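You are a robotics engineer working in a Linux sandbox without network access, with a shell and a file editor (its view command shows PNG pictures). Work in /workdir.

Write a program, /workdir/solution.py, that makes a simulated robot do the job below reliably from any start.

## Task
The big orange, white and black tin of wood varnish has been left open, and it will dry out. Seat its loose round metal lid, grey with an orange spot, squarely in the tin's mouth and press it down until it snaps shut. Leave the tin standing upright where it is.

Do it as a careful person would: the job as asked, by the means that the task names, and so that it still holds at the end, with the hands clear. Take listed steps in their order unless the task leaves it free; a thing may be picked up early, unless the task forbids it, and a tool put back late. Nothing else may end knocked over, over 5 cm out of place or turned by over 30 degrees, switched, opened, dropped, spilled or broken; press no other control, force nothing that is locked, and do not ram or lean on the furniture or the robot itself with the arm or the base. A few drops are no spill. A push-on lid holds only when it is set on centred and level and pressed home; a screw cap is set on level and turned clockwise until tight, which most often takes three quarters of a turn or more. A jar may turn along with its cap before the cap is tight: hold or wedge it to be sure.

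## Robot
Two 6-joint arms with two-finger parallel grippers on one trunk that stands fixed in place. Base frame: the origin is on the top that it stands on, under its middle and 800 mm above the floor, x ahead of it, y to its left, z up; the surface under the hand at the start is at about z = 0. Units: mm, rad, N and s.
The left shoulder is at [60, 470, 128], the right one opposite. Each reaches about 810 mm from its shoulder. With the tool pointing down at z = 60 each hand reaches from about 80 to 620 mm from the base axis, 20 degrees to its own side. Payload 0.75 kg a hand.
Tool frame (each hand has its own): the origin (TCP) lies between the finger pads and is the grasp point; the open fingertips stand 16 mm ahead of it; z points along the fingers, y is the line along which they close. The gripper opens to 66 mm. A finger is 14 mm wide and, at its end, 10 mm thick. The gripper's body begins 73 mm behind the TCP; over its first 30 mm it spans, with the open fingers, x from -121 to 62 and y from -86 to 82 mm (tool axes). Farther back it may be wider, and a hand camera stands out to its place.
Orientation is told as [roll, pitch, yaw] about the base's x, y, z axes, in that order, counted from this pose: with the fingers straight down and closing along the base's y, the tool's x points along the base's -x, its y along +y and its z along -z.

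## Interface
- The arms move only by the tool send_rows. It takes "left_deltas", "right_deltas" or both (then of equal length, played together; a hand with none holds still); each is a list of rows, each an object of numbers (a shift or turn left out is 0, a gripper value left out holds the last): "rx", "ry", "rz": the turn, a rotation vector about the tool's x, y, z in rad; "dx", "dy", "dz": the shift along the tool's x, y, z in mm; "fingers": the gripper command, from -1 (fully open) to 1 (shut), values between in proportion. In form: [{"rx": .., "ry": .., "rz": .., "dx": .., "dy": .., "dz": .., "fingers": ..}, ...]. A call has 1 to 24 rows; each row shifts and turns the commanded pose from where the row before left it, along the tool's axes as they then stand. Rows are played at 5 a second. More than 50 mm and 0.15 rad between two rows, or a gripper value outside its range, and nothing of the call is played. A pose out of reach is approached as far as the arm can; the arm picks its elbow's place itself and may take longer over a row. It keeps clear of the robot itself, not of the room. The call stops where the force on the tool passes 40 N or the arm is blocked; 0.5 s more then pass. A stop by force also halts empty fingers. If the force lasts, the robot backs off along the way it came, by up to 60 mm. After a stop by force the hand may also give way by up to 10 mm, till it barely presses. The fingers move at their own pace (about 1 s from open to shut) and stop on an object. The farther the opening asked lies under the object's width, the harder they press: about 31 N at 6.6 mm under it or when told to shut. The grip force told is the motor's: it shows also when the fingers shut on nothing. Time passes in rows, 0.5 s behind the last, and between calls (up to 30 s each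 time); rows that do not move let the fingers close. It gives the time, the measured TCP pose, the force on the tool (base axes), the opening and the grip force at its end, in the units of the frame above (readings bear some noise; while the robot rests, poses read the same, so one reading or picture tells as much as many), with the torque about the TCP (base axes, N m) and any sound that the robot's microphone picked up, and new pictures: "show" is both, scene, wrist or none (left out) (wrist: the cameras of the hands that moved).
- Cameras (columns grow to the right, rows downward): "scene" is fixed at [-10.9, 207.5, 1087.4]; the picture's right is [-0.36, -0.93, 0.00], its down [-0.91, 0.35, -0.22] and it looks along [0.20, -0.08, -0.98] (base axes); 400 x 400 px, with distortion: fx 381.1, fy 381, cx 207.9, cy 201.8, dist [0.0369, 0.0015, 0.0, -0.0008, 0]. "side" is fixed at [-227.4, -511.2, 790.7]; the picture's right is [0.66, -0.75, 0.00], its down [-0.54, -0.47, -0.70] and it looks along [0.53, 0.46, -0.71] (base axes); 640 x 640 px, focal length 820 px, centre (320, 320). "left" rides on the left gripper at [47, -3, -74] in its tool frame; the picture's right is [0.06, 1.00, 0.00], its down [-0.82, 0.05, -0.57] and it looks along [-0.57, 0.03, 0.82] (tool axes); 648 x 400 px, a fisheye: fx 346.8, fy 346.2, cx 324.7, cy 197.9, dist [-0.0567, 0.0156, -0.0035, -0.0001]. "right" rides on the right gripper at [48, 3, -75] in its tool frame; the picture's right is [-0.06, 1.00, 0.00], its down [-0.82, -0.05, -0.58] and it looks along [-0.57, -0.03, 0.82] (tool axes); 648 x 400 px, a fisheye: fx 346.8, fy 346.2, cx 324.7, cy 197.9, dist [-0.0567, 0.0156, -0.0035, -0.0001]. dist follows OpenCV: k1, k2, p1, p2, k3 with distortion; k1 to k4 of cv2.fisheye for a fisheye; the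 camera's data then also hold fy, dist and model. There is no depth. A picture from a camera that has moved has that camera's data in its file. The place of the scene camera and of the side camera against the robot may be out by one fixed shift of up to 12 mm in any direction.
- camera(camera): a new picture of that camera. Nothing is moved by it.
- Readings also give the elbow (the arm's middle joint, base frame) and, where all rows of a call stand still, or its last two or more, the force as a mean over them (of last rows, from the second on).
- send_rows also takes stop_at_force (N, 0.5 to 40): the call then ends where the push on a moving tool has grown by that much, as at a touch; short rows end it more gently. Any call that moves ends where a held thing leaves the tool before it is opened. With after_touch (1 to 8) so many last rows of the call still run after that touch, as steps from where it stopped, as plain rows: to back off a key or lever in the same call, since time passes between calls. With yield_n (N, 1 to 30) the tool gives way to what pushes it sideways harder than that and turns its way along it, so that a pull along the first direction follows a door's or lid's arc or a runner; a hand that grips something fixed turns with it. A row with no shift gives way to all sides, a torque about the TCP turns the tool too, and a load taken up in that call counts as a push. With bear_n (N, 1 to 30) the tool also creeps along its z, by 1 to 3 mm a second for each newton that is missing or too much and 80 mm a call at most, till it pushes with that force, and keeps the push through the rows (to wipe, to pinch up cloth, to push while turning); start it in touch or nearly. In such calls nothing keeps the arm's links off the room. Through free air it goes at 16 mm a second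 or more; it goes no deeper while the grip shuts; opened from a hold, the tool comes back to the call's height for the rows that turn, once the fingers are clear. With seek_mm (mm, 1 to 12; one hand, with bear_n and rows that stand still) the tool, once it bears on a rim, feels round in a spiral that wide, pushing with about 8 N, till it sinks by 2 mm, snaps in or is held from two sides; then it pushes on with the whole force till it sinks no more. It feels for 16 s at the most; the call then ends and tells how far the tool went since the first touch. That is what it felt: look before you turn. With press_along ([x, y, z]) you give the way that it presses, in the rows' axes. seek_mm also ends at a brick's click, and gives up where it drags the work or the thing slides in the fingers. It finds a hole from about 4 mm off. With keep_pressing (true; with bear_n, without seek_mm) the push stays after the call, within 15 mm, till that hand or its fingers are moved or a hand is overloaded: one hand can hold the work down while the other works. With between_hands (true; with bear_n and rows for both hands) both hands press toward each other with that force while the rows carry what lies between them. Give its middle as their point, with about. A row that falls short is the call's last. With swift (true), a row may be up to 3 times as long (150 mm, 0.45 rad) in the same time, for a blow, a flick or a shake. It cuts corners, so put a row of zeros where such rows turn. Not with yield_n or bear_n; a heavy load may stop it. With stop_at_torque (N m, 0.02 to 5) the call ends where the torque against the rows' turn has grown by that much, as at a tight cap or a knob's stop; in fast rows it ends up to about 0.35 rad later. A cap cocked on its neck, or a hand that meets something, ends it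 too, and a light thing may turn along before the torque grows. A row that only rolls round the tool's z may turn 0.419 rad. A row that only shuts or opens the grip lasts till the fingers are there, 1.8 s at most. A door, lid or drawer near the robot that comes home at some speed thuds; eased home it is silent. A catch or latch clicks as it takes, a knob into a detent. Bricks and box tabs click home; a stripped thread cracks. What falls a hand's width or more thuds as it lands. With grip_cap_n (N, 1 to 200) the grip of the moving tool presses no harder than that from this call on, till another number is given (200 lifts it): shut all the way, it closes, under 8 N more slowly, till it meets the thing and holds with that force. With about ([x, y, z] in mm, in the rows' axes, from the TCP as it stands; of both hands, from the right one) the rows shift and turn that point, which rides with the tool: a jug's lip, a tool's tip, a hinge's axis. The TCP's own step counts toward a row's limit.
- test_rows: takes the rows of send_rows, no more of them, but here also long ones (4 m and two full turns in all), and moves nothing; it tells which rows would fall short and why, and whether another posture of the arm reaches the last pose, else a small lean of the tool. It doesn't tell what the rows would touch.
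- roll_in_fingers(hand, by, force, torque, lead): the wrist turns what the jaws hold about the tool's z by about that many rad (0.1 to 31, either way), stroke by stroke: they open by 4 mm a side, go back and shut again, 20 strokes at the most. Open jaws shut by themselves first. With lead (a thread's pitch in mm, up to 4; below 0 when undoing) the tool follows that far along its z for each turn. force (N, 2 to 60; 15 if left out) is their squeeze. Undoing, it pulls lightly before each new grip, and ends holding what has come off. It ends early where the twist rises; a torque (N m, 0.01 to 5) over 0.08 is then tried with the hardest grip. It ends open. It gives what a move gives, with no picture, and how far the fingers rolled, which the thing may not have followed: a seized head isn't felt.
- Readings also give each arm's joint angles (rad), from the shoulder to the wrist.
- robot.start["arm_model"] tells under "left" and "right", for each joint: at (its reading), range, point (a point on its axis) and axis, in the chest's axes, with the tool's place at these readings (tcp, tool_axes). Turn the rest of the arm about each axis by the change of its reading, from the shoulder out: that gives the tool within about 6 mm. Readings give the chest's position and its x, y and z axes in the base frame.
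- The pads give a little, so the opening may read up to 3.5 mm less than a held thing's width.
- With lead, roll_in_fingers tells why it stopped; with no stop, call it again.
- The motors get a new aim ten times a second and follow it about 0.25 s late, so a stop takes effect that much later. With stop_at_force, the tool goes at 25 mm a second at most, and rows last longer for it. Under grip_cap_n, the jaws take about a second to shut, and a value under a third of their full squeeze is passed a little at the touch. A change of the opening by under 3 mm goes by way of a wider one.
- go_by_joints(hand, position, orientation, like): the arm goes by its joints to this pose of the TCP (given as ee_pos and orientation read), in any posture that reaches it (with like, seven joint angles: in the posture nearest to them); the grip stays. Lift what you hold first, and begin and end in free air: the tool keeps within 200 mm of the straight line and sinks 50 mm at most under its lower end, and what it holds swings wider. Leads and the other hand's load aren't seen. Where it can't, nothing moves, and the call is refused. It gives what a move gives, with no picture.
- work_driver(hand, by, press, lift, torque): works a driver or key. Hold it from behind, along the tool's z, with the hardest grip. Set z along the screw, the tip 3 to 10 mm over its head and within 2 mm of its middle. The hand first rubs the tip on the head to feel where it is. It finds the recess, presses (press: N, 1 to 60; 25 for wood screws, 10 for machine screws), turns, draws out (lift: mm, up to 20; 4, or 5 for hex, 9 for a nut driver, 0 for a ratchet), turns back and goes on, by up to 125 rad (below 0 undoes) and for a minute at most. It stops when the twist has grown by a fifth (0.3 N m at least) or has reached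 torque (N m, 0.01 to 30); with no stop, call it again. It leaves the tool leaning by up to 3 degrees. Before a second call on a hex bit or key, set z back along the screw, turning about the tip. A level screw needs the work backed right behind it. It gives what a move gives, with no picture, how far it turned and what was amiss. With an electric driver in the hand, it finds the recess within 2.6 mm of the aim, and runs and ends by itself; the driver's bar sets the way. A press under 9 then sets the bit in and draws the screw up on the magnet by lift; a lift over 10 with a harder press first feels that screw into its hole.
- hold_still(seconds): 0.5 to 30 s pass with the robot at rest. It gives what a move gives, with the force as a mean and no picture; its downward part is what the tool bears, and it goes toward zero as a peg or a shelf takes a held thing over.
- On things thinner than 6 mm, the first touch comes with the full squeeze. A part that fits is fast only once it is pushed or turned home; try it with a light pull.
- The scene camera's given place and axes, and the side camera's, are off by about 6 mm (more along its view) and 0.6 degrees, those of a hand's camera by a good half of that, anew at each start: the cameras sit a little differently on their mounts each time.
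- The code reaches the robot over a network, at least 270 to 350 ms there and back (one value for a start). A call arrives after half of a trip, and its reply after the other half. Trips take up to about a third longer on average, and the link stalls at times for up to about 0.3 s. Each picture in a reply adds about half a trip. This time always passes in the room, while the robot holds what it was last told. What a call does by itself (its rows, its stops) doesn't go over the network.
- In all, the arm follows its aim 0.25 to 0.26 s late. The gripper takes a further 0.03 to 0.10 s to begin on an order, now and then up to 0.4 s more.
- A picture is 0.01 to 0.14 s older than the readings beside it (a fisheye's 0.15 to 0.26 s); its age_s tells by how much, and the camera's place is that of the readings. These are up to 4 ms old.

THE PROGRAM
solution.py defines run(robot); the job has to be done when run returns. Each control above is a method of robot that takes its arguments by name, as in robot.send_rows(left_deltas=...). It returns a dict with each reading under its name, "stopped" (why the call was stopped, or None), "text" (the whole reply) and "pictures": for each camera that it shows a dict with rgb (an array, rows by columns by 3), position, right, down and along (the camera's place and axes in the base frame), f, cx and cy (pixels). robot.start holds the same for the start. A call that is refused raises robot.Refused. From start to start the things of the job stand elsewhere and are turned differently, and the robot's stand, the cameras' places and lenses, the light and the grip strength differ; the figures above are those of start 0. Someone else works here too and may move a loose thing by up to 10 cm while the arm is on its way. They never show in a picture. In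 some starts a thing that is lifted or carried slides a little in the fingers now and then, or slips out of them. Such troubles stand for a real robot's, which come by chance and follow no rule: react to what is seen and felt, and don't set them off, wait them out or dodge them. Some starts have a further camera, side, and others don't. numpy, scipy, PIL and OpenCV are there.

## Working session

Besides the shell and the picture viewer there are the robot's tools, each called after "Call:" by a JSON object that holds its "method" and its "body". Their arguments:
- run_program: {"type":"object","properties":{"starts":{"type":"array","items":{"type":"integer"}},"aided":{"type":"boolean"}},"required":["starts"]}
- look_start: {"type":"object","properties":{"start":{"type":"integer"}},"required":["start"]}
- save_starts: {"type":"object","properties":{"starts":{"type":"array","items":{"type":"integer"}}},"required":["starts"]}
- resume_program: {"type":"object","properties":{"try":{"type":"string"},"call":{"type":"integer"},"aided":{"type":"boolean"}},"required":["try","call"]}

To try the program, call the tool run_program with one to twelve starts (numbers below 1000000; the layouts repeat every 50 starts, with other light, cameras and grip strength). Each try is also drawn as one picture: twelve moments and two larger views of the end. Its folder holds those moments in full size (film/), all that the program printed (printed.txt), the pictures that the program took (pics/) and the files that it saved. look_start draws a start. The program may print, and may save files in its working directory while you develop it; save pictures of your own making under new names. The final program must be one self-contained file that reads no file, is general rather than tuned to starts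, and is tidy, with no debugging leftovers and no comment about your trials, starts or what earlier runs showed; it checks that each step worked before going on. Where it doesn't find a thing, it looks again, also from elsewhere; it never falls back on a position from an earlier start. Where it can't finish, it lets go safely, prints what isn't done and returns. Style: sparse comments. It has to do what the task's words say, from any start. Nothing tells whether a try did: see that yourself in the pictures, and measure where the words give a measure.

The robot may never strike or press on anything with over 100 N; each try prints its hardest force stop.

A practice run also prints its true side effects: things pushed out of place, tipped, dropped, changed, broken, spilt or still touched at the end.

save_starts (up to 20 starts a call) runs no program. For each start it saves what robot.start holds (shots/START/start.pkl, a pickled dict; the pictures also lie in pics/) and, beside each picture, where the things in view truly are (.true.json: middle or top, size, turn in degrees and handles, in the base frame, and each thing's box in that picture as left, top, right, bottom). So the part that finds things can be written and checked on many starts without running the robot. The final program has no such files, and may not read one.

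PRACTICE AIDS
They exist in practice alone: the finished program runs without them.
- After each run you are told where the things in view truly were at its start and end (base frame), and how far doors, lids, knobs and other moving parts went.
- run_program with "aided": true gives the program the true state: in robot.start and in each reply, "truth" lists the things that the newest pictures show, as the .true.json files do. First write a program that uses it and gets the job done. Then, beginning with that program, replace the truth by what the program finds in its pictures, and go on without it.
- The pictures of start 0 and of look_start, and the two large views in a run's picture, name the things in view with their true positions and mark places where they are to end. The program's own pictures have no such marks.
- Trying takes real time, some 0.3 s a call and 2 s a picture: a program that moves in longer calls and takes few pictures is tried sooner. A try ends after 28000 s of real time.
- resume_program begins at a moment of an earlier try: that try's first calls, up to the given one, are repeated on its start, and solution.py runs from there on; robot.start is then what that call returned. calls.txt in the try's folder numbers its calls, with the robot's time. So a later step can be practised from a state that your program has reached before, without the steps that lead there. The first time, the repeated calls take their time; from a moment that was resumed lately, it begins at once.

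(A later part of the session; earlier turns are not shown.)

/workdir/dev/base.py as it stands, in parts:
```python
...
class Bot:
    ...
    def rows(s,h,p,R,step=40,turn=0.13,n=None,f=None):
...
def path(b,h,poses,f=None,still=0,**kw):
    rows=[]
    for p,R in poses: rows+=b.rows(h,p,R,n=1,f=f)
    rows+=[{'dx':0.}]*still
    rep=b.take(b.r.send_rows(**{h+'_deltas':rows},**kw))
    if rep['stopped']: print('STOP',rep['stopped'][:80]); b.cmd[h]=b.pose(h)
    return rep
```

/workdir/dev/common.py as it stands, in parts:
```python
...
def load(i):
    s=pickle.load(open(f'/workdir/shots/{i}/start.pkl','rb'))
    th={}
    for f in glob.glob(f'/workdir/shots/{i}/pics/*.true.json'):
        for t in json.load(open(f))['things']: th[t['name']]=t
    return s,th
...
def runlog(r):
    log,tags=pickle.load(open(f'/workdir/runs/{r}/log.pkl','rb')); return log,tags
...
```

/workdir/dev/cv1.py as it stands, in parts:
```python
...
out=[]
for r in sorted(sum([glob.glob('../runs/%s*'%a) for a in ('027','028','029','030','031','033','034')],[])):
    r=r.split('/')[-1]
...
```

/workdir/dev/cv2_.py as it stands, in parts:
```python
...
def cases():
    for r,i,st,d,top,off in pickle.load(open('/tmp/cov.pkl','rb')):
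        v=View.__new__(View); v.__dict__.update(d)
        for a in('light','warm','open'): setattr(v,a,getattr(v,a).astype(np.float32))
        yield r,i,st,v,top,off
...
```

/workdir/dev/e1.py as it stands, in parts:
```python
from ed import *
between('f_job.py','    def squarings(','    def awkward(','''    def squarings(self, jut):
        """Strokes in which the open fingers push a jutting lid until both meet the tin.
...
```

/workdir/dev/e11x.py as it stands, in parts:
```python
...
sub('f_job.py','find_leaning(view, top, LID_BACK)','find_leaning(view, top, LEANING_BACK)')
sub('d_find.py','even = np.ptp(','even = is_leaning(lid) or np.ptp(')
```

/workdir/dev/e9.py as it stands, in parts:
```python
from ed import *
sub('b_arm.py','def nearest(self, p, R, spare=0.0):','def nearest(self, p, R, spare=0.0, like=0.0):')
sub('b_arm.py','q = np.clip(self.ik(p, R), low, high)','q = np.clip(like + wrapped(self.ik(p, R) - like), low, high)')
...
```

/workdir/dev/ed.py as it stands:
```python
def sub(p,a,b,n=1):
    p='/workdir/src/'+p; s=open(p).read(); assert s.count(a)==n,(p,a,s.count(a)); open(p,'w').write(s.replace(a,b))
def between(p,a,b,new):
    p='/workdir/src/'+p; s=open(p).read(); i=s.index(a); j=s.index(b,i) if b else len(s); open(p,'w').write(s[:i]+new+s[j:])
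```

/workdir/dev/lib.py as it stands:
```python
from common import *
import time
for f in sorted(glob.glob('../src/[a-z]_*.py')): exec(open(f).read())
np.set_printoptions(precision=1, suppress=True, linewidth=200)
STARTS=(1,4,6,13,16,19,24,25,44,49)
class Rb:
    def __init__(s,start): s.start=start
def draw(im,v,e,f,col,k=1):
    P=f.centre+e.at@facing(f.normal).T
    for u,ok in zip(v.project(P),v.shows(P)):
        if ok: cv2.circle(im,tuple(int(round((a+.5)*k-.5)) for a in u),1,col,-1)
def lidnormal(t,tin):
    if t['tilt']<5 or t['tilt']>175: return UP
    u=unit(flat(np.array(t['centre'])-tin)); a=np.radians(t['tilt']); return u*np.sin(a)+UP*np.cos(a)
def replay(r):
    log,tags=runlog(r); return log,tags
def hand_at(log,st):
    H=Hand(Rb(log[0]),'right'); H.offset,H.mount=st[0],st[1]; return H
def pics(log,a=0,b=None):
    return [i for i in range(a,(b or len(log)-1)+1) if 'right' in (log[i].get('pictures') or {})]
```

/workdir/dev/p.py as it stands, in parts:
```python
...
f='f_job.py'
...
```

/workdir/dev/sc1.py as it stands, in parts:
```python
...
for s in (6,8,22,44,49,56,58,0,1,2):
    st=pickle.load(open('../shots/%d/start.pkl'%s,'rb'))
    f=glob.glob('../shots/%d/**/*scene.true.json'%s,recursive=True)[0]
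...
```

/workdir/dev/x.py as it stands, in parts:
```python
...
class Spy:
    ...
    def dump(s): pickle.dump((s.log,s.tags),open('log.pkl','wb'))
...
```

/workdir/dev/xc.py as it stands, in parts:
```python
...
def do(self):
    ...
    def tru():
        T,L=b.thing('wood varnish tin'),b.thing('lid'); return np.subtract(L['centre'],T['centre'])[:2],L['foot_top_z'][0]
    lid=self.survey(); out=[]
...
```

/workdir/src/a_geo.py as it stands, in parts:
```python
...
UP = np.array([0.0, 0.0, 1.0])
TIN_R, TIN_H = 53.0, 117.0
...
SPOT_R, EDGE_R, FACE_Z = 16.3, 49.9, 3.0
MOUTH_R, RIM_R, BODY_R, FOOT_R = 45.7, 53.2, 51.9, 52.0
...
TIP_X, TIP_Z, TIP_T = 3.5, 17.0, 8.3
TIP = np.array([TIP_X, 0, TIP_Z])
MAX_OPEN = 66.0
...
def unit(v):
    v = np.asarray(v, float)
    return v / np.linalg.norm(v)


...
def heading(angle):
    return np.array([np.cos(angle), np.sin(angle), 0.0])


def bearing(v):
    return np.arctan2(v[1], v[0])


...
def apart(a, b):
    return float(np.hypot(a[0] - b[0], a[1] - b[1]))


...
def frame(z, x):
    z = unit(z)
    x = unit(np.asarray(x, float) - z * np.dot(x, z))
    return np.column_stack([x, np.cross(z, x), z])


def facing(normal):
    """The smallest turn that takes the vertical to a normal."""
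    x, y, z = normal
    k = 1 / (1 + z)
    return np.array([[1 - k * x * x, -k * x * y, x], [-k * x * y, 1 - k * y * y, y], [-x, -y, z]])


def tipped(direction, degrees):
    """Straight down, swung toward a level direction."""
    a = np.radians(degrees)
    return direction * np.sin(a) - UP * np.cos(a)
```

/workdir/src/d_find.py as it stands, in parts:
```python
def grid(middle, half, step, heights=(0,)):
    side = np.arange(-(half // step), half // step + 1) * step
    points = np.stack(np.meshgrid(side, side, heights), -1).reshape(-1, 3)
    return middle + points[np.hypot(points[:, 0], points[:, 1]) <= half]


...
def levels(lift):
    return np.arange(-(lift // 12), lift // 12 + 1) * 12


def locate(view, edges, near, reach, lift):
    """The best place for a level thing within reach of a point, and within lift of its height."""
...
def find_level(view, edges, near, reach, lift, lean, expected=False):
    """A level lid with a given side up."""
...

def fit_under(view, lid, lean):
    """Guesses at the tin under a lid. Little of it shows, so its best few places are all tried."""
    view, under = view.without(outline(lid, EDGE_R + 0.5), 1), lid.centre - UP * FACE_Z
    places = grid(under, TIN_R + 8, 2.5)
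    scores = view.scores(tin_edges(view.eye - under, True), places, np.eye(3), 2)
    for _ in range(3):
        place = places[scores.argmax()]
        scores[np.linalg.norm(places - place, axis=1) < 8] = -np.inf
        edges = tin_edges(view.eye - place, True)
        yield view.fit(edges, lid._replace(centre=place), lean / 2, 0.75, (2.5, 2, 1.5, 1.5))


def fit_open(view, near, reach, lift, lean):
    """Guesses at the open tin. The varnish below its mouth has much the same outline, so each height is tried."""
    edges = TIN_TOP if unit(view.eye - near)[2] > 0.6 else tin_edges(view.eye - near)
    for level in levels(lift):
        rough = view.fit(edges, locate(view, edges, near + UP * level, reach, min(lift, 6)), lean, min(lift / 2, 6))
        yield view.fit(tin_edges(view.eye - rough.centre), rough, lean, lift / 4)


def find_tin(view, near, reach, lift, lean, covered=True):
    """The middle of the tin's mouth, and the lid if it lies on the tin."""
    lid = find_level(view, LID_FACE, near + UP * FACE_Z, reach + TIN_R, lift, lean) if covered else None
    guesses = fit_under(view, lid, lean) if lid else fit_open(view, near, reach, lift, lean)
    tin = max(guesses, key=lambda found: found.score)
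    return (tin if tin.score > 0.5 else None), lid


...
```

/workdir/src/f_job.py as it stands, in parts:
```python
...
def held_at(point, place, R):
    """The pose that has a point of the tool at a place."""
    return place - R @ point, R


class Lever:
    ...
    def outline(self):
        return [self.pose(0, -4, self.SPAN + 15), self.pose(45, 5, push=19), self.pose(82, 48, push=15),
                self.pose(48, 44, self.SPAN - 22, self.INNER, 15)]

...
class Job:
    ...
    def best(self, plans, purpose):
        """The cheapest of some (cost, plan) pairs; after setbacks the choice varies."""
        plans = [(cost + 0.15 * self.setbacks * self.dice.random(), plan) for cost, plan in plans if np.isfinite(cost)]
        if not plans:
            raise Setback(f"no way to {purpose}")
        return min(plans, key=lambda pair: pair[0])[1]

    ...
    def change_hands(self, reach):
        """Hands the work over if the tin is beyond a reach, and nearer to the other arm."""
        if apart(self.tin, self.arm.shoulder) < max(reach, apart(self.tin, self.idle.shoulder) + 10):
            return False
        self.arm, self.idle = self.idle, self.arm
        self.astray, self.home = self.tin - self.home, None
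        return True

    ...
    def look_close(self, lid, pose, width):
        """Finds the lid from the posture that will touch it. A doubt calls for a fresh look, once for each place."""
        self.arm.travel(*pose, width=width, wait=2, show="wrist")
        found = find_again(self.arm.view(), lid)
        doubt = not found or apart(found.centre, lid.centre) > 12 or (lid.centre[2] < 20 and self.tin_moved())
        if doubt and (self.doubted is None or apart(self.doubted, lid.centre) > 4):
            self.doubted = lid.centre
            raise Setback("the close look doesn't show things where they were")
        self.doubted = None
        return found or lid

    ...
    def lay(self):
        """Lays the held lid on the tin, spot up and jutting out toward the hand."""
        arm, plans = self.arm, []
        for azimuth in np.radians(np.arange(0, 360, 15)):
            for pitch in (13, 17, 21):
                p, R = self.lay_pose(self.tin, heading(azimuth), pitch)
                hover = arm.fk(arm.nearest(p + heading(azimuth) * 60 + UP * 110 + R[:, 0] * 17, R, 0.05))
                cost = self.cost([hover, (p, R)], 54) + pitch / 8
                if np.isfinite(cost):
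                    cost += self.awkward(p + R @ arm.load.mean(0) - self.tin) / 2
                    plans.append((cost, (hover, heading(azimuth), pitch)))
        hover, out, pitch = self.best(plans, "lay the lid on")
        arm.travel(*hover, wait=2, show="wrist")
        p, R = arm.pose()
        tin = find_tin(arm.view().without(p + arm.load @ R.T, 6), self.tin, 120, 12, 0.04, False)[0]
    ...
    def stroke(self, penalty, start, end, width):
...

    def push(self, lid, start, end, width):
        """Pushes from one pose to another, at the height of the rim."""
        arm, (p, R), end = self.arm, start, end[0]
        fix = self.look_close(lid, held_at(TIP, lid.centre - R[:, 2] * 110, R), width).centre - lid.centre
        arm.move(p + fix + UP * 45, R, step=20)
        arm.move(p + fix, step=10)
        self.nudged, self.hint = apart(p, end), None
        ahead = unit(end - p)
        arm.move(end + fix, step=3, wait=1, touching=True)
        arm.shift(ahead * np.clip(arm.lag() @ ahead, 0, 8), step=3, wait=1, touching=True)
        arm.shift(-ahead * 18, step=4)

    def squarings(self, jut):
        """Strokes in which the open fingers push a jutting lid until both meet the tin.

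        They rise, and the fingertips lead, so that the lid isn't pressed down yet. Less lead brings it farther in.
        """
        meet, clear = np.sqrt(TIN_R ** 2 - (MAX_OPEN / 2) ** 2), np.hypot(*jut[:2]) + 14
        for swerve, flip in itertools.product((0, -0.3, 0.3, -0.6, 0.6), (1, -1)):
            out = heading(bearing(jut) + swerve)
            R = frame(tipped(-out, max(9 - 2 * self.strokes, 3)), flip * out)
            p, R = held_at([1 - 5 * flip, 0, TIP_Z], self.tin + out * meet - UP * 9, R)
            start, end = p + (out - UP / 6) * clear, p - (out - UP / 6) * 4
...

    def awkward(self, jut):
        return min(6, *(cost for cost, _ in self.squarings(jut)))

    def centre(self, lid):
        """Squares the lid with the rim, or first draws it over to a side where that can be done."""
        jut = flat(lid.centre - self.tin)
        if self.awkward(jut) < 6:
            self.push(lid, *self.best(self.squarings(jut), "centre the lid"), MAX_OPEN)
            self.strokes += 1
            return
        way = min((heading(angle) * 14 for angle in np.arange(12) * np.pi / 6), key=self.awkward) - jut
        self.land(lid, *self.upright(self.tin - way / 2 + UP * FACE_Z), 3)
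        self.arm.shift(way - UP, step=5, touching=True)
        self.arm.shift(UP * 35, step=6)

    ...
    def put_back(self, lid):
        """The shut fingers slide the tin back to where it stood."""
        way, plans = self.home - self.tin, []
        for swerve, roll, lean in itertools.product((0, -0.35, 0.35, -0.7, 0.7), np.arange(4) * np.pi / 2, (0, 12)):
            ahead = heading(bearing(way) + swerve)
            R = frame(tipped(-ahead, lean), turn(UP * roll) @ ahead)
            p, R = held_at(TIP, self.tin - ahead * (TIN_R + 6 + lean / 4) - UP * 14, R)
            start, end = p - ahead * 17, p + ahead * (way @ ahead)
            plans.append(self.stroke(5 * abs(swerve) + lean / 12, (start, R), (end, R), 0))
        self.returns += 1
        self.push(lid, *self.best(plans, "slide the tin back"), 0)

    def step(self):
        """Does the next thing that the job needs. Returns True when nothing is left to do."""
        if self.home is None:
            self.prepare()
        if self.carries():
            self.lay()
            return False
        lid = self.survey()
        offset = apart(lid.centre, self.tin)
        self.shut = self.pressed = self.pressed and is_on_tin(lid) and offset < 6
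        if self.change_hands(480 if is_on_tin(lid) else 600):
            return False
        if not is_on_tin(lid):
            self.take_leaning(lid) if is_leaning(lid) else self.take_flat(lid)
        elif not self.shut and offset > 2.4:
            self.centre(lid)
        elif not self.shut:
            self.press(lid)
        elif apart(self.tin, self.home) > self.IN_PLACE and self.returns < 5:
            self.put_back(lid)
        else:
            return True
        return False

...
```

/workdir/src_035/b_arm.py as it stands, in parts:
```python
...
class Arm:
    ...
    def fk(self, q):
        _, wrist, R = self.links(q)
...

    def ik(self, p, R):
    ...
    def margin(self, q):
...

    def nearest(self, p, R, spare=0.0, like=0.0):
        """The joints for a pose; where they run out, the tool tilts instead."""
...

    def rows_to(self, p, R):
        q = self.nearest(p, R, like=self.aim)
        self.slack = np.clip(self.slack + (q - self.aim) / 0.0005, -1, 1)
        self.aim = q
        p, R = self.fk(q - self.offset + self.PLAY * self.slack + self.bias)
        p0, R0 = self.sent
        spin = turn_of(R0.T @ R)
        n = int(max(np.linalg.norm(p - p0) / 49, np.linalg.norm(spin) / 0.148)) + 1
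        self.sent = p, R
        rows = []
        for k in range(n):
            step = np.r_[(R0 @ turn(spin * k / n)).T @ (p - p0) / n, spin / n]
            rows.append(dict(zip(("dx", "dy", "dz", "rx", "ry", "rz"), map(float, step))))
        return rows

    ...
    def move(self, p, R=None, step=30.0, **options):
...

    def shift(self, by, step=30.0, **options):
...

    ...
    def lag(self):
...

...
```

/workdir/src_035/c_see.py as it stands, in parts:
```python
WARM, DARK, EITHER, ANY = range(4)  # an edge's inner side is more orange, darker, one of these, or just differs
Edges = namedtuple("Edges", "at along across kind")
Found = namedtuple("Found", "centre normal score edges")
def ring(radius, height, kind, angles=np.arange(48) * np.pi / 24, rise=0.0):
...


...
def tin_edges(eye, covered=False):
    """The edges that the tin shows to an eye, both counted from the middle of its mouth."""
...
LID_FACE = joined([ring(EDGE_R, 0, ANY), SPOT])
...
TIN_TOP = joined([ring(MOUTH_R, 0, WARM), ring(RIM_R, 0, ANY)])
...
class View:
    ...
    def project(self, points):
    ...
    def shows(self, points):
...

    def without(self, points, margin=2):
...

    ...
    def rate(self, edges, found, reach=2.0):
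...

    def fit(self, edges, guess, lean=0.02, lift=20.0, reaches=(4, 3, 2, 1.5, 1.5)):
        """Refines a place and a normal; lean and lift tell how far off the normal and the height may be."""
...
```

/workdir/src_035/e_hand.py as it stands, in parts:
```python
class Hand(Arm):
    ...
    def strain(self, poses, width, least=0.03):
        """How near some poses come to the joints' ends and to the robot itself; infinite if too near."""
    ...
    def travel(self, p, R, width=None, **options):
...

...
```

```bash
cd /workdir/dev; sed -i "s/for a in ('027','028','029','030','031','033','034')/for a in ('027','028','029','030','031','033','034','037','038','040')/" cv1.py; python3 cv1.py; cat > q7.py <<'E'
from cv2_ import *
ims=[];n=0;rows=[]
for r,i,st,v,top,off in cases():
    if not (r[:3] in('040','038','037') and st=='survey' and np.linalg.norm(off)<7): continue
    tin,lid=find_tin(v,top,110,12,0.04)
    if not tin: print('none',r,i); continue
    d=(lid.centre-tin.centre)[:2]; e=np.linalg.norm(d-off); rows.append((np.linalg.norm(off),np.linalg.norm(d),e))
    if e>2.2 and len(ims)<6:
        hy=[(np.round((lid.centre-f.centre)[:2],1).tolist(),round(f.score,2)) for f in fit_under(v,lid,0.04)]
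        true=lid._replace(centre=lid.centre-np.r_[off,FACE_Z]); vv=v.without(outline(lid,EDGE_R+.5),1)
        print(r,i,off,d,hy,'true %.2f'%vv.rate(tin_edges(v.eye-true.centre,True),true), 'z %.1f'%lid.centre[2])
        log,_=runlog(r); rgb=log[i]['pictures']['right']['rgb']; k=3
        c=v.project(lid.centre).astype(int); im=cv2.resize(np.clip(rgb.astype(float)*1.5,0,255).astype(np.uint8),None,fx=k,fy=k,interpolation=cv2.INTER_CUBIC)
        draw(im,vv,ring(RIM_R,0,ANY),true,(0,255,0),k); draw(im,vv,ring(RIM_R,0,ANY),tin,(255,0,0),k)
        im=np.pad(im,((300,300),(300,300),(0,0))); x,y=c*k+300; ims.append(im[y-240:y+240,x-240:x+240])
R=np.array(rows)
for lo,hi in((0,1.5),(1.5,2.5),(2.5,3.5),(3.5,5),(5,7)):
    X=R[(R[:,0]>=lo)&(R[:,0]<hi)]; print(lo,hi,len(X),'seen',np.percentile(X[:,1],[0,10,50,90,100]),'err',np.percentile(X[:,2],[50,90]))
from PIL import Image
Image.fromarray(np.vstack([np.hstack(ims[:3]),np.hstack(ims[3:6])])).save('v.png')
E
rm -f v.png; python3 q7.py
```

```text
601
037_start372 25 [3. 3.] [1.6 0.2] [([1.6, 0.2], np.float64(0.85)), ([3.0, 4.6], np.float64(0.58)), ([11.0, 1.9], np.float64(0.28))] true 0.58 z 121.3
040_start506 45 [-4.  0.] [-1.  -0.7] [([-1.0, -0.7], np.float64(0.77)), ([-7.2, 2.2], np.float64(0.51)), ([-10.6, -4.8], np.float64(0.22))] true 0.57 z 121.5
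040_start522 41 [-4.  1.] [-0.8 -0.3] [([-0.8, -0.3], np.float64(0.75)), ([-6.8, 4.1], np.float64(0.49)), ([-11.6, -1.5], np.float64(0.3))] true 0.57 z 121.4
040_start522 59 [-4.  2.] [-0.7 -0.2] [([-0.7, -0.2], np.float64(0.7)), ([-6.3, 4.8], np.float64(0.47)), ([2.5, 7.6], np.float64(0.16))] true 0.55 z 121.3
040_start544 42 [-4.  1.] [-0.4  0.1] [([-0.4, 0.1], np.float64(0.93)), ([-5.1, 2.1], np.float64(0.61)), ([-5.7, -6.5], np.float64(0.26))] true 0.55 z 120.9
040_start556 46 [-5.  1.] [-1.9 -0.2] [([-1.9, -0.2], np.float64(0.73)), ([-8.6, 3.0], np.float64(0.48)), ([-13.2, -2.4], np.float64(0.27))] true 0.64 z 121.3
0 1.5 30 seen [0.  0.3 0.5 1.1 1.4] err [0.5 1. ]
1.5 2.5 27 seen [0.2 0.8 1.7 2.2 2.6] err [0.8 1.5]
2.5 3.5 31 seen [0.3 1.3 2.2 3.1 3.4] err [1.  1.9]
3.5 5 31 seen [0.4 1.2 3.2 3.8 4.6] err [1.2 3.5]
5 7 15 seen [1.9 4.  5.1 6.2 6.7] err [0.8 1.3]
```

View /workdir/dev/v.png

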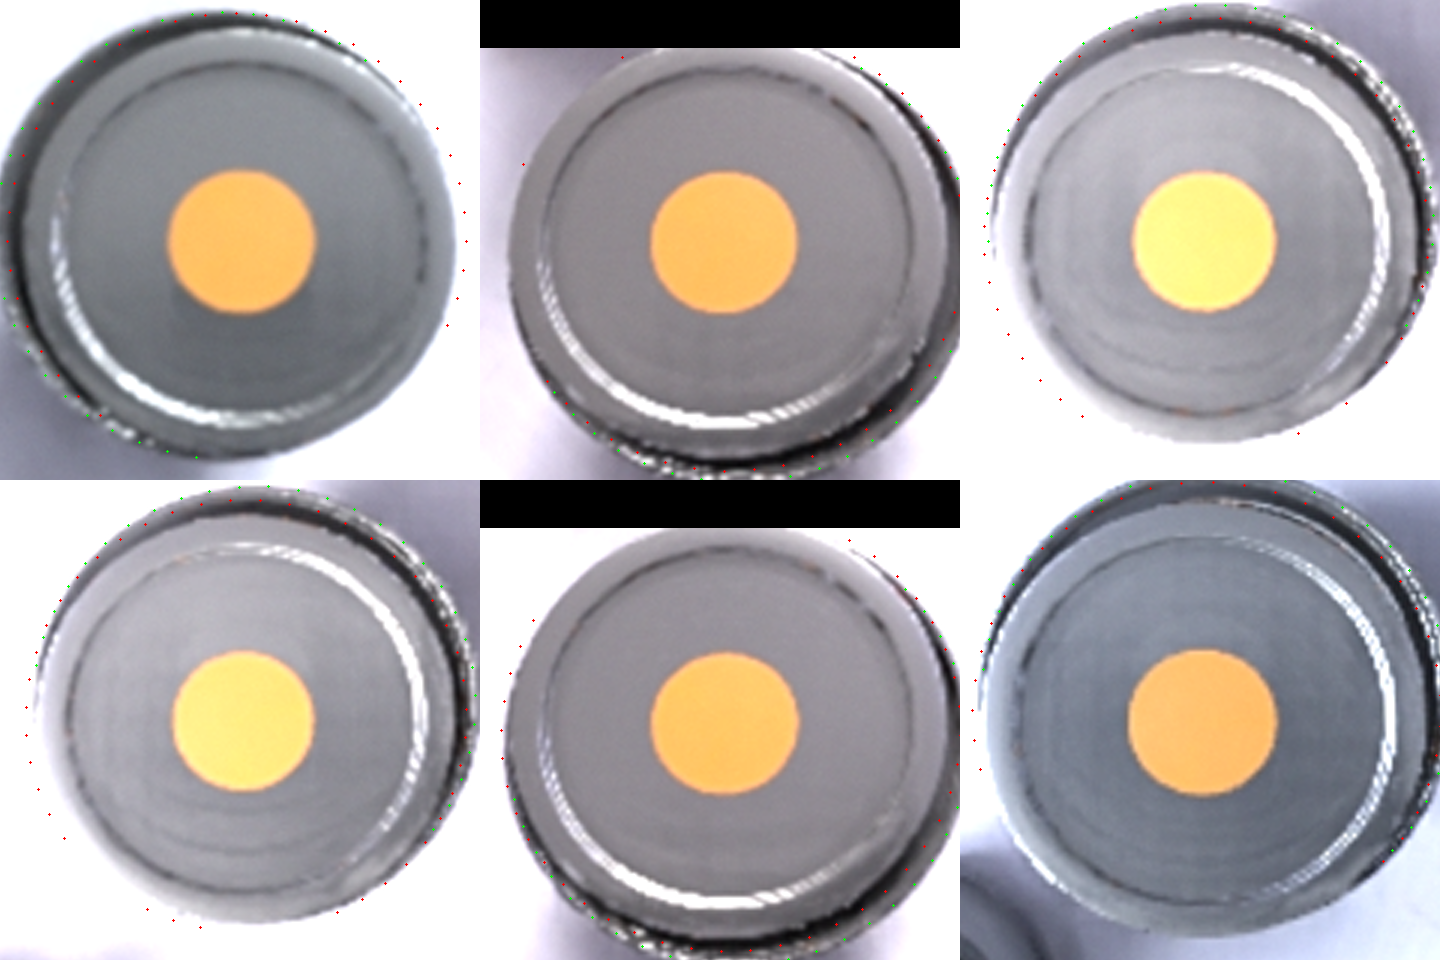

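```bash
cd /workdir/dev; cat > q8.py <<'E'
from cv2_ import *
import lib
from multiprocessing import Pool
C=list(cases())
def lidof(k):
    r,i,st,v,top,off=C[k]; return find_level(v,LID_FACE,top+UP*FACE_Z,110+TIN_R,12,0.04)
def under(view,lid,lean,step=2.5,sreach=2,n=3,excl=8,reaches=(2.5,2,1.5,1.5),rreach=2,mask=0.5):
    view, u = view.without(outline(lid, EDGE_R + mask), 1), lid.centre - UP * FACE_Z
    places = grid(u, TIN_R + 8, step)
    scores = view.scores(tin_edges(view.eye - u, True), places, np.eye(3), sreach)
    out=[]
    for _ in range(n):
        place = places[scores.argmax()]
        scores[np.linalg.norm(places - place, axis=1) < excl] = -np.inf
        edges = tin_edges(view.eye - place, True)
        f=view.fit(edges, lid._replace(centre=place), lean / 2, 0.75, reaches)
        out.append((view.rate(edges,f,rreach),f))
    return max(out,key=lambda p:p[0])
def one(a):
    k,kw=a; r,i,st,v,top,off=C[k]; lid=L[k]
    if not lid: return None
    s,tin=under(v,lid,0.04,**kw)
    return (r,i,int(unit(v.eye-top)[2]>0.93),np.linalg.norm(off),np.linalg.norm((lid.centre-tin.centre)[:2]-off) if tin.score>0.5 else np.nan,tin.score)
import os
if os.path.exists('/tmp/L.pkl'): L=[x and Found(x[0],x[1],x[2],LID_FACE) for x in pickle.load(open('/tmp/L.pkl','rb'))]
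else:
    L=[lidof(k) for k in range(len(C))]; pickle.dump([x and tuple(x[:3]) for x in L],open('/tmp/L.pkl','wb'))
def trial(**kw):
    with Pool() as p: res=[x for x in p.map(one,[(k,kw) for k in range(len(C))]) if x]
    s=str(kw)
    for nm,sel in(('near',lambda x:x[2] and x[3]<7),('far',lambda x:x[2] and x[3]>=7),('obl',lambda x:not x[2])):
        e=np.array([x[4] for x in res if sel(x)]); ok=np.isfinite(e)
        s+=' | %s %d no%d %s >2.2:%d'%(nm,len(e),(~ok).sum(),np.percentile(e[ok],[50,90,100]),(e[ok]>2.2).sum())
    print(s); return res
if __name__=='__main__':
    trial()
    trial(step=1.5,sreach=1.2,n=4,excl=3,reaches=(1.5,1.2,1.2),rreach=1.2)
    trial(step=1.5,sreach=1.2,n=4,excl=3,reaches=(1.5,1.2,1.2),rreach=1.2,mask=1.5)
    trial(n=6,excl=3,reaches=(1.5,1.2,1.2),rreach=1)
    trial(n=6,excl=3,reaches=(1.5,1.2,1.2),rreach=1,mask=-0.5)
E
nproc; time python3 q8.py
```

```text
2
{} | near 333 no0 [0.7 1.3 4. ] >2.2:10 | far 170 no1 [0.8 1.3 2.6] >2.2:2 | obl 98 no2 [ 2.7  4.8 10.5] >2.2:64
{'step': 1.5, 'sreach': 1.2, 'n': 4, 'excl': 3, 'reaches': (1.5, 1.2, 1.2), 'rreach': 1.2} | near 333 no0 [0.7 1.4 3.7] >2.2:8 | far 170 no1 [0.8 1.4 3.7] >2.2:5 | obl 98 no2 [ 2.5  4.3 10.3] >2.2:60
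{'step': 1.5, 'sreach': 1.2, 'n': 4, 'excl': 3, 'reaches': (1.5, 1.2, 1.2), 'rreach': 1.2, 'mask': 1.5} | near 333 no2 [0.6 1.3 3.6] >2.2:8 | far 170 no1 [0.8 1.4 4.6] >2.2:4 | obl 98 no2 [2.4 4.3 5.3] >2.2:55
{'n': 6, 'excl': 3, 'reaches': (1.5, 1.2, 1.2), 'rreach': 1} | near 333 no0 [0.7 1.5 3.8] >2.2:8 | far 170 no1 [0.9 1.4 3.7] >2.2:4 | obl 98 no2 [2.4 4.1 5.3] >2.2:58
Still running in the background as job /tmp/bash_jobs.1000/7391ff0e5afd (pid 11564).
```

```bash
kill -- -$(cat /tmp/bash_jobs.1000/7391ff0e5afd/pid) 2>/dev/null; cd /workdir/dev; cat > q9.py <<'E'
from q8 import *
import q8
def cands(k):
    r,i,st,view,top,off=C[k]; lid=L[k]
    if not lid: return None
    view, u = view.without(outline(lid, EDGE_R + .5), 1), lid.centre - UP * FACE_Z
    places = grid(u, TIN_R + 8, 2.5)
    scores = view.scores(tin_edges(view.eye - u, True), places, np.eye(3), 2); out=[]
    for _ in range(5):
        place = places[scores.argmax()]
        scores[np.linalg.norm(places - place, axis=1) < 3] = -np.inf
        edges = tin_edges(view.eye - place, True)
        f=view.fit(edges, lid._replace(centre=place), .02, 0.75, (2,1.5,1.2))
        P=f.centre+edges.at@facing(f.normal).T; ok=view.shows(P); vis=Edges(*(a[ok] for a in edges))
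        rim=Edges(*(a[view.shows(f.centre+ring(RIM_R,0,ANY).at)] for a in ring(RIM_R+3,0,ANY)))
        out.append((np.linalg.norm((lid.centre-f.centre)[:2]-off),f.score,view.rate(edges,f,1),view.rate(vis,f,2),view.rate(vis,f,1.3),view.rate(vis,f,1),view.rate(rim,f,1.3) if len(rim.at) else 0))
    return (r,i,int(unit(view.eye-top)[2]>0.93),np.linalg.norm(off),np.array(out))
if __name__=='__main__':
    res=[x for x in map(cands,range(len(C))) if x]; pickle.dump(res,open('/tmp/cands.pkl','wb'))
E
cat > q10.py <<'E'
import pickle,numpy as np
np.set_printoptions(precision=1,suppress=True)
res=pickle.load(open('/tmp/cands.pkl','rb'))
def ev(name,fn):
    s=name.ljust(14)
    for nm,sel in(('near',lambda x:x[2] and x[3]<7),('far',lambda x:x[2] and x[3]>=7),('obl',lambda x:not x[2])):
        e=np.array([x[4][fn(x[4]).argmax(),0] for x in res if sel(x)])
        s+=' | %s %s >2.2:%d'%(nm,np.percentile(e,[50,90,99,100]),(e>2.2).sum())
    print(s)
ev('oracle',lambda X:-X[:,0])
for j,n in enumerate(['all2','all1','vis2','vis1.3','vis1'],1): ev(n,lambda X:X[:,j])
for j in (1,2,4,5):
  for w in (.5,1): ev('%d-%.1fbeyond'%(j,w),lambda X:X[:,j]-w*X[:,6])
E
export OMP_NUM_THREADS=1 OPENBLAS_NUM_THREADS=1; time python3 q9.py; python3 q10.py
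```

```text
oracle         | near [0.5 1.  1.4 1.7] >2.2:0 | far [0.7 1.2 2.1 2.3] >2.2:2 | obl [1.8 3.4 4.7 4.8] >2.2:40
all2           | near [0.6 1.4 3.4 3.9] >2.2:9 | far [0.8 1.4 2.9 7.1] >2.2:6 | obl [ 2.5  4.7  6.4 10.2] >2.2:65
all1           | near [0.7 1.3 3.2 3.9] >2.2:6 | far [0.8 1.4 2.5 3.6] >2.2:4 | obl [2.4 4.2 5.2 5.4] >2.2:60
vis2           | near [0.6 1.3 3.4 3.9] >2.2:7 | far [0.8 1.5 3.6 4.5] >2.2:8 | obl [ 2.5  4.4  5.9 10.2] >2.2:63
vis1.3         | near [0.7 1.2 2.  3.3] >2.2:3 | far [0.8 1.5 3.5 4.5] >2.2:6 | obl [ 2.5  4.2  5.5 10.2] >2.2:61
vis1           | near [0.7 1.2 1.9 2.9] >2.2:2 | far [0.8 1.4 3.4 4.5] >2.2:6 | obl [2.4 4.  5.2 5.4] >2.2:59
1-0.5beyond    | near [0.6 1.2 2.6 3.9] >2.2:4 | far [0.8 1.5 2.5 7.1] >2.2:4 | obl [2.3 4.2 6.5 7.5] >2.2:50
1-1.0beyond    | near [0.6 1.1 1.6 1.9] >2.2:0 | far [0.8 1.4 2.3 2.7] >2.2:3 | obl [ 2.3  4.8  7.8 13.6] >2.2:52
2-0.5beyond    | near [0.6 1.2 1.8 2. ] >2.2:0 | far [0.8 1.4 2.3 2.7] >2.2:3 | obl [2.3 4.4 5.4 6.5] >2.2:51
2-1.0beyond    | near [0.6 1.1 1.5 1.8] >2.2:0 | far [0.8 1.4 2.3 2.7] >2.2:3 | obl [ 2.3  4.7  7.7 13.6] >2.2:52
4-0.5beyond    | near [0.6 1.1 1.6 1.8] >2.2:0 | far [0.8 1.4 2.3 2.7] >2.2:3 | obl [2.4 4.2 5.4 6.5] >2.2:53
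4-1.0beyond    | near [0.6 1.1 1.5 1.7] >2.2:0 | far [0.8 1.4 2.3 2.7] >2.2:3 | obl [ 2.3  4.6  7.7 13.6] >2.2:52
5-0.5beyond    | near [0.6 1.1 1.6 1.8] >2.2:0 | far [0.8 1.4 2.3 2.7] >2.2:3 | obl [2.3 4.3 5.4 6.5] >2.2:51
5-1.0beyond    | near [0.6 1.1 1.5 1.7] >2.2:0 | far [0.8 1.4 2.3 2.7] >2.2:3 | obl [ 2.3  4.7  7.7 13.6] >2.2:52
real	1m49.303s
user	1m40.872s
sys	0m14.081s
```

```bash
cd /workdir/dev; cp -r ../src ../src_039; python3 - <<'E'
from ed import *
between('d_find.py','def fit_under','def fit_open','''def fit_under(view, lid, lean):
    """The tin under a lid. Little of it shows, so several places are tried; the true rim has no edge beyond it."""
    view, beyond = (view.without(outline(lid, EDGE_R + margin), 1) for margin in (0.5, 3))
    under, guesses = lid.centre - UP * FACE_Z, []
    places = grid(under, TIN_R + 8, 2.5)
    scores = view.scores(tin_edges(view.eye - under, True), places, np.eye(3), 2)
    for gap in (3, 3, 3, 8, 8, 8):
        place = places[scores.argmax()]
        scores[np.linalg.norm(places - place, axis=1) < gap] = -np.inf
        edges = tin_edges(view.eye - place, True)
        guesses.append(view.fit(edges, lid._replace(centre=place), lean / 2, 0.75, (2, 1.5, 1.2)))
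    return max(guesses, key=lambda tin: view.rate(tin.edges, tin, 1) - beyond.rate(ring(RIM_R + 3, 0, ANY), tin, 1) / 2)


''')
between('d_find.py','def fit_open','def find_tin','''def fit_open(view, near, reach, lift, lean):
    """The open tin. The varnish below its mouth has much the same outline, so each height is tried."""
    edges, guesses = TIN_TOP if unit(view.eye - near)[2] > 0.6 else tin_edges(view.eye - near), []
    for level in levels(lift):
        rough = view.fit(edges, locate(view, edges, near + UP * level, reach, min(lift, 6)), lean, min(lift / 2, 6))
        guesses.append(view.fit(tin_edges(view.eye - rough.centre), rough, lean, lift / 4))
    return max(guesses, key=lambda tin: tin.score)


''')
sub('d_find.py','''    guesses = fit_under(view, lid, lean) if lid else fit_open(view, near, reach, lift, lean)
    tin = max(guesses, key=lambda found: found.score)
''','''    tin = fit_under(view, lid, lean) if lid else fit_open(view, near, reach, lift, lean)
''')
E
cat > q11.py <<'E'
from q8 import *
res=[]
for k,(r,i,st,v,top,off) in enumerate(C):
    lid=L[k]
    if not lid: continue
    tin=fit_under(v,lid,.04)
    res.append((r,i,int(unit(v.eye-top)[2]>0.93),np.linalg.norm(off),np.linalg.norm((lid.centre-tin.centre)[:2]-off) if tin.score>0.5 else np.nan,tin.score))
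for nm,sel in(('near',lambda x:x[2] and x[3]<7),('far',lambda x:x[2] and x[3]>=7),('obl',lambda x:not x[2])):
    X=[x for x in res if sel(x)]; e=np.array([x[4] for x in X]); ok=np.isfinite(e)
    print(nm,len(e),'none',(~ok).sum(),np.percentile(e[ok],[50,90,99,100]),(e[ok]>2.2).sum(),'score',np.round(100*np.percentile([x[5] for x in X],[0,1,2,5,50])))
    print([(x[0],x[1],round(x[3],1),round(x[5],2)) for x in X if not np.isfinite(x[4])])
E
export OMP_NUM_THREADS=1 OPENBLAS_NUM_THREADS=1; time python3 q11.py
```

```text
near 333 none 0 [0.6 1.2 1.8 2. ] 0 score [53. 58. 62. 69. 89.]
[]
far 170 none 1 [0.8 1.4 2.3 2.5] 3 score [37. 65. 68. 74. 91.]
[('031_start94', 4, np.float64(8.2), np.float64(0.37))]
obl 98 none 2 [2.3 3.9 5.4 6.5] 52 score [44. 45. 56. 62. 81.]
[('037_start344', 4, np.float64(8.2), np.float64(0.45)), ('038_start444', 4, np.float64(8.2), np.float64(0.44))]
real	2m7.618s
user	1m55.837s
sys	0m17.711s
```

```bash
cd /workdir/dev; python3 - <<'E'
from ed import *
sub('d_find.py','return (tin if tin.score > 0.5 else None), lid','return (tin if tin.score > (0.42 if lid else 0.5) else None), lid')
between('f_job.py','    def push(self','    def awkward','''    def push(self, lid, start, end, width):
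        """Pushes from one pose to another, just under the rim. Returns the direction."""
        arm, (p, R), end = self.arm, start, end[0]
        fix = self.look_close(lid, held_at(TIP, lid.centre - R[:, 2] * 110, R), width).centre - lid.centre
        arm.move(p + fix + UP * 45, R, step=20)
        arm.move(p + fix, step=10)
        self.nudged, self.hint = apart(p, end), None
        ahead = unit(end - p)
        arm.move(end + fix, step=3, wait=1, touching=True)
        arm.shift(ahead * np.clip(arm.lag() @ ahead, 0, 8), step=3, wait=1, touching=True)
        return ahead

    def squarings(self, jut):
        """Strokes in which the open fingers push a jutting lid in, until both their tips meet the tin."""
        meet, clear = np.sqrt(TIN_R ** 2 - (MAX_OPEN / 2) ** 2), np.hypot(*jut[:2]) + 14
        for swerve, flip in itertools.product((0, -0.3, 0.3, -0.6, 0.6), (1, -1)):
            out = heading(bearing(jut) + swerve)
            R = frame(tipped(-out, 12), flip * out)
            p, R = held_at([1 - 5 * flip, 0, TIP_Z], self.tin + out * meet - UP * 10, R)
            yield self.stroke(4 * abs(swerve) + 0.3 * (flip < 0), (p + out * clear, R), (p - out * 4, R), MAX_OPEN)

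''')
sub('f_job.py','''            self.push(lid, *self.best(self.squarings(jut), "centre the lid"), MAX_OPEN)
''','''            self.push(lid, *self.best(self.squarings(jut), "centre the lid"), MAX_OPEN)
            self.arm.shift(UP * 21, step=3, touching=True)  # the rising tips leave the lid flush with the wall
''')
sub('f_job.py','''        self.push(lid, *self.best(plans, "slide the tin back"), 0)
''','''        ahead = self.push(lid, *self.best(plans, "slide the tin back"), 0)
        self.arm.shift(-ahead * 18, step=4)
''')
sub('f_job.py','offset > 2.4:','offset > min(1.7 + 0.3 * self.strokes, 3.2):')
E
cat > q12.py <<'E'
from lib import *
import pickle,json
for s in range(50):
    st=pickle.load(open('../shots/%d/start.pkl'%s,'rb'))
    T=None
    for f in glob.glob('../shots/%d/pics/*.true.json'%s):
        j=json.load(open(f)); j=j if isinstance(j,list) else j.get('things') or list(j.values())[0]
        for t in j:
            if t['name']=='wood varnish tin': T=t
    J=Job(Rb(st)); J.tin=J.home=np.r_[T['centre'][:2],TIN_H]; J.change_hands(480)
    a='';b=''
    for ang in np.radians(np.arange(0,360,30)):
        P=sorted(J.squarings(heading(ang)*25),key=lambda p:p[0]); c,(start,end)=P[0]
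        a+='%d'%min(c,9) if c<6 else '-'
        R=start[1]; pose=held_at(TIP,J.tin+heading(ang)*25-R[:,2]*110,R)
        b+=' ' if c>=6 else '.' if np.isfinite(J.arm.strain([pose],MAX_OPEN)) else 'm' if J.arm.margin(J.arm.ik(*pose))<.03 else 'g'
    if s in(0,5,10,12,19,21,26,30,33,36,37,39,42,45) or set(b)-set(' .'): print(s,J.arm.side[0],J.tin[:2],a,'[%s]'%b)
E
python3 q12.py
```

```text
0 r [  68. -165.] 000222000000 [............]
5 l [181.  38.] 000000102442 [.........mm.]
8 r [179. -58.] 013310000000 [..mm........]
10 r [133. -34.] 013----10000 [...    .....]
12 r [  62. -122.] 0013-3100000 [.... .......]
19 r [  60. -211.] 000010002-20 [......... ..]
21 r [  86. -235.] 000010013-20 [......... ..]
26 r [  79. -235.] 000010013-20 [......... ..]
29 r [200. -12.] 13--20000000 [mm  m.......]
30 l [141.  43.] 000001352-31 [......... ..]
32 l [161.  21.] 000001343--2 [.......m.  m]
33 l [164.  40.] 000001312431 [........mmm.]
35 l [131.  61.] 0000013-3210 [....... .m..]
36 l [162.  76.] 000000011110 [............]
37 r [143. -37.] 013---310000 [...   ......]
39 r [  74. -250.] 000010013-31 [........g ..]
42 r [  79. -235.] 000010013-20 [......... ..]
43 r [153. -29.] 014-3-310000 [..m . ......]
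45 r [117. -78.] 00013-300000 [..... ......]
48 r [177. -30.] 02--30110000 [.m  ........]
```

```bash
cd /workdir/dev; python3 - <<'E'
from ed import *
sub('f_job.py','''        self.arm.travel(*pose, width=width, wait=2, show="wrist")
''','''        self.arm.travel(*self.arm.near(*pose), width=width, wait=2, show="wrist")
''')
sub('f_job.py','hover = arm.fk(arm.nearest(p + heading(azimuth) * 60 + UP * 110 + R[:, 0] * 17, R, 0.05))','hover = arm.near(p + heading(azimuth) * 60 + UP * 110 + R[:, 0] * 17, R)')
sub('b_arm.py','''    def rows_to(self''','''    def near(self, p, R):
        return self.fk(self.nearest(p, R, 0.05))

    def rows_to(self''')
E
./b.sh spy.py
```

```text
(no output)
```

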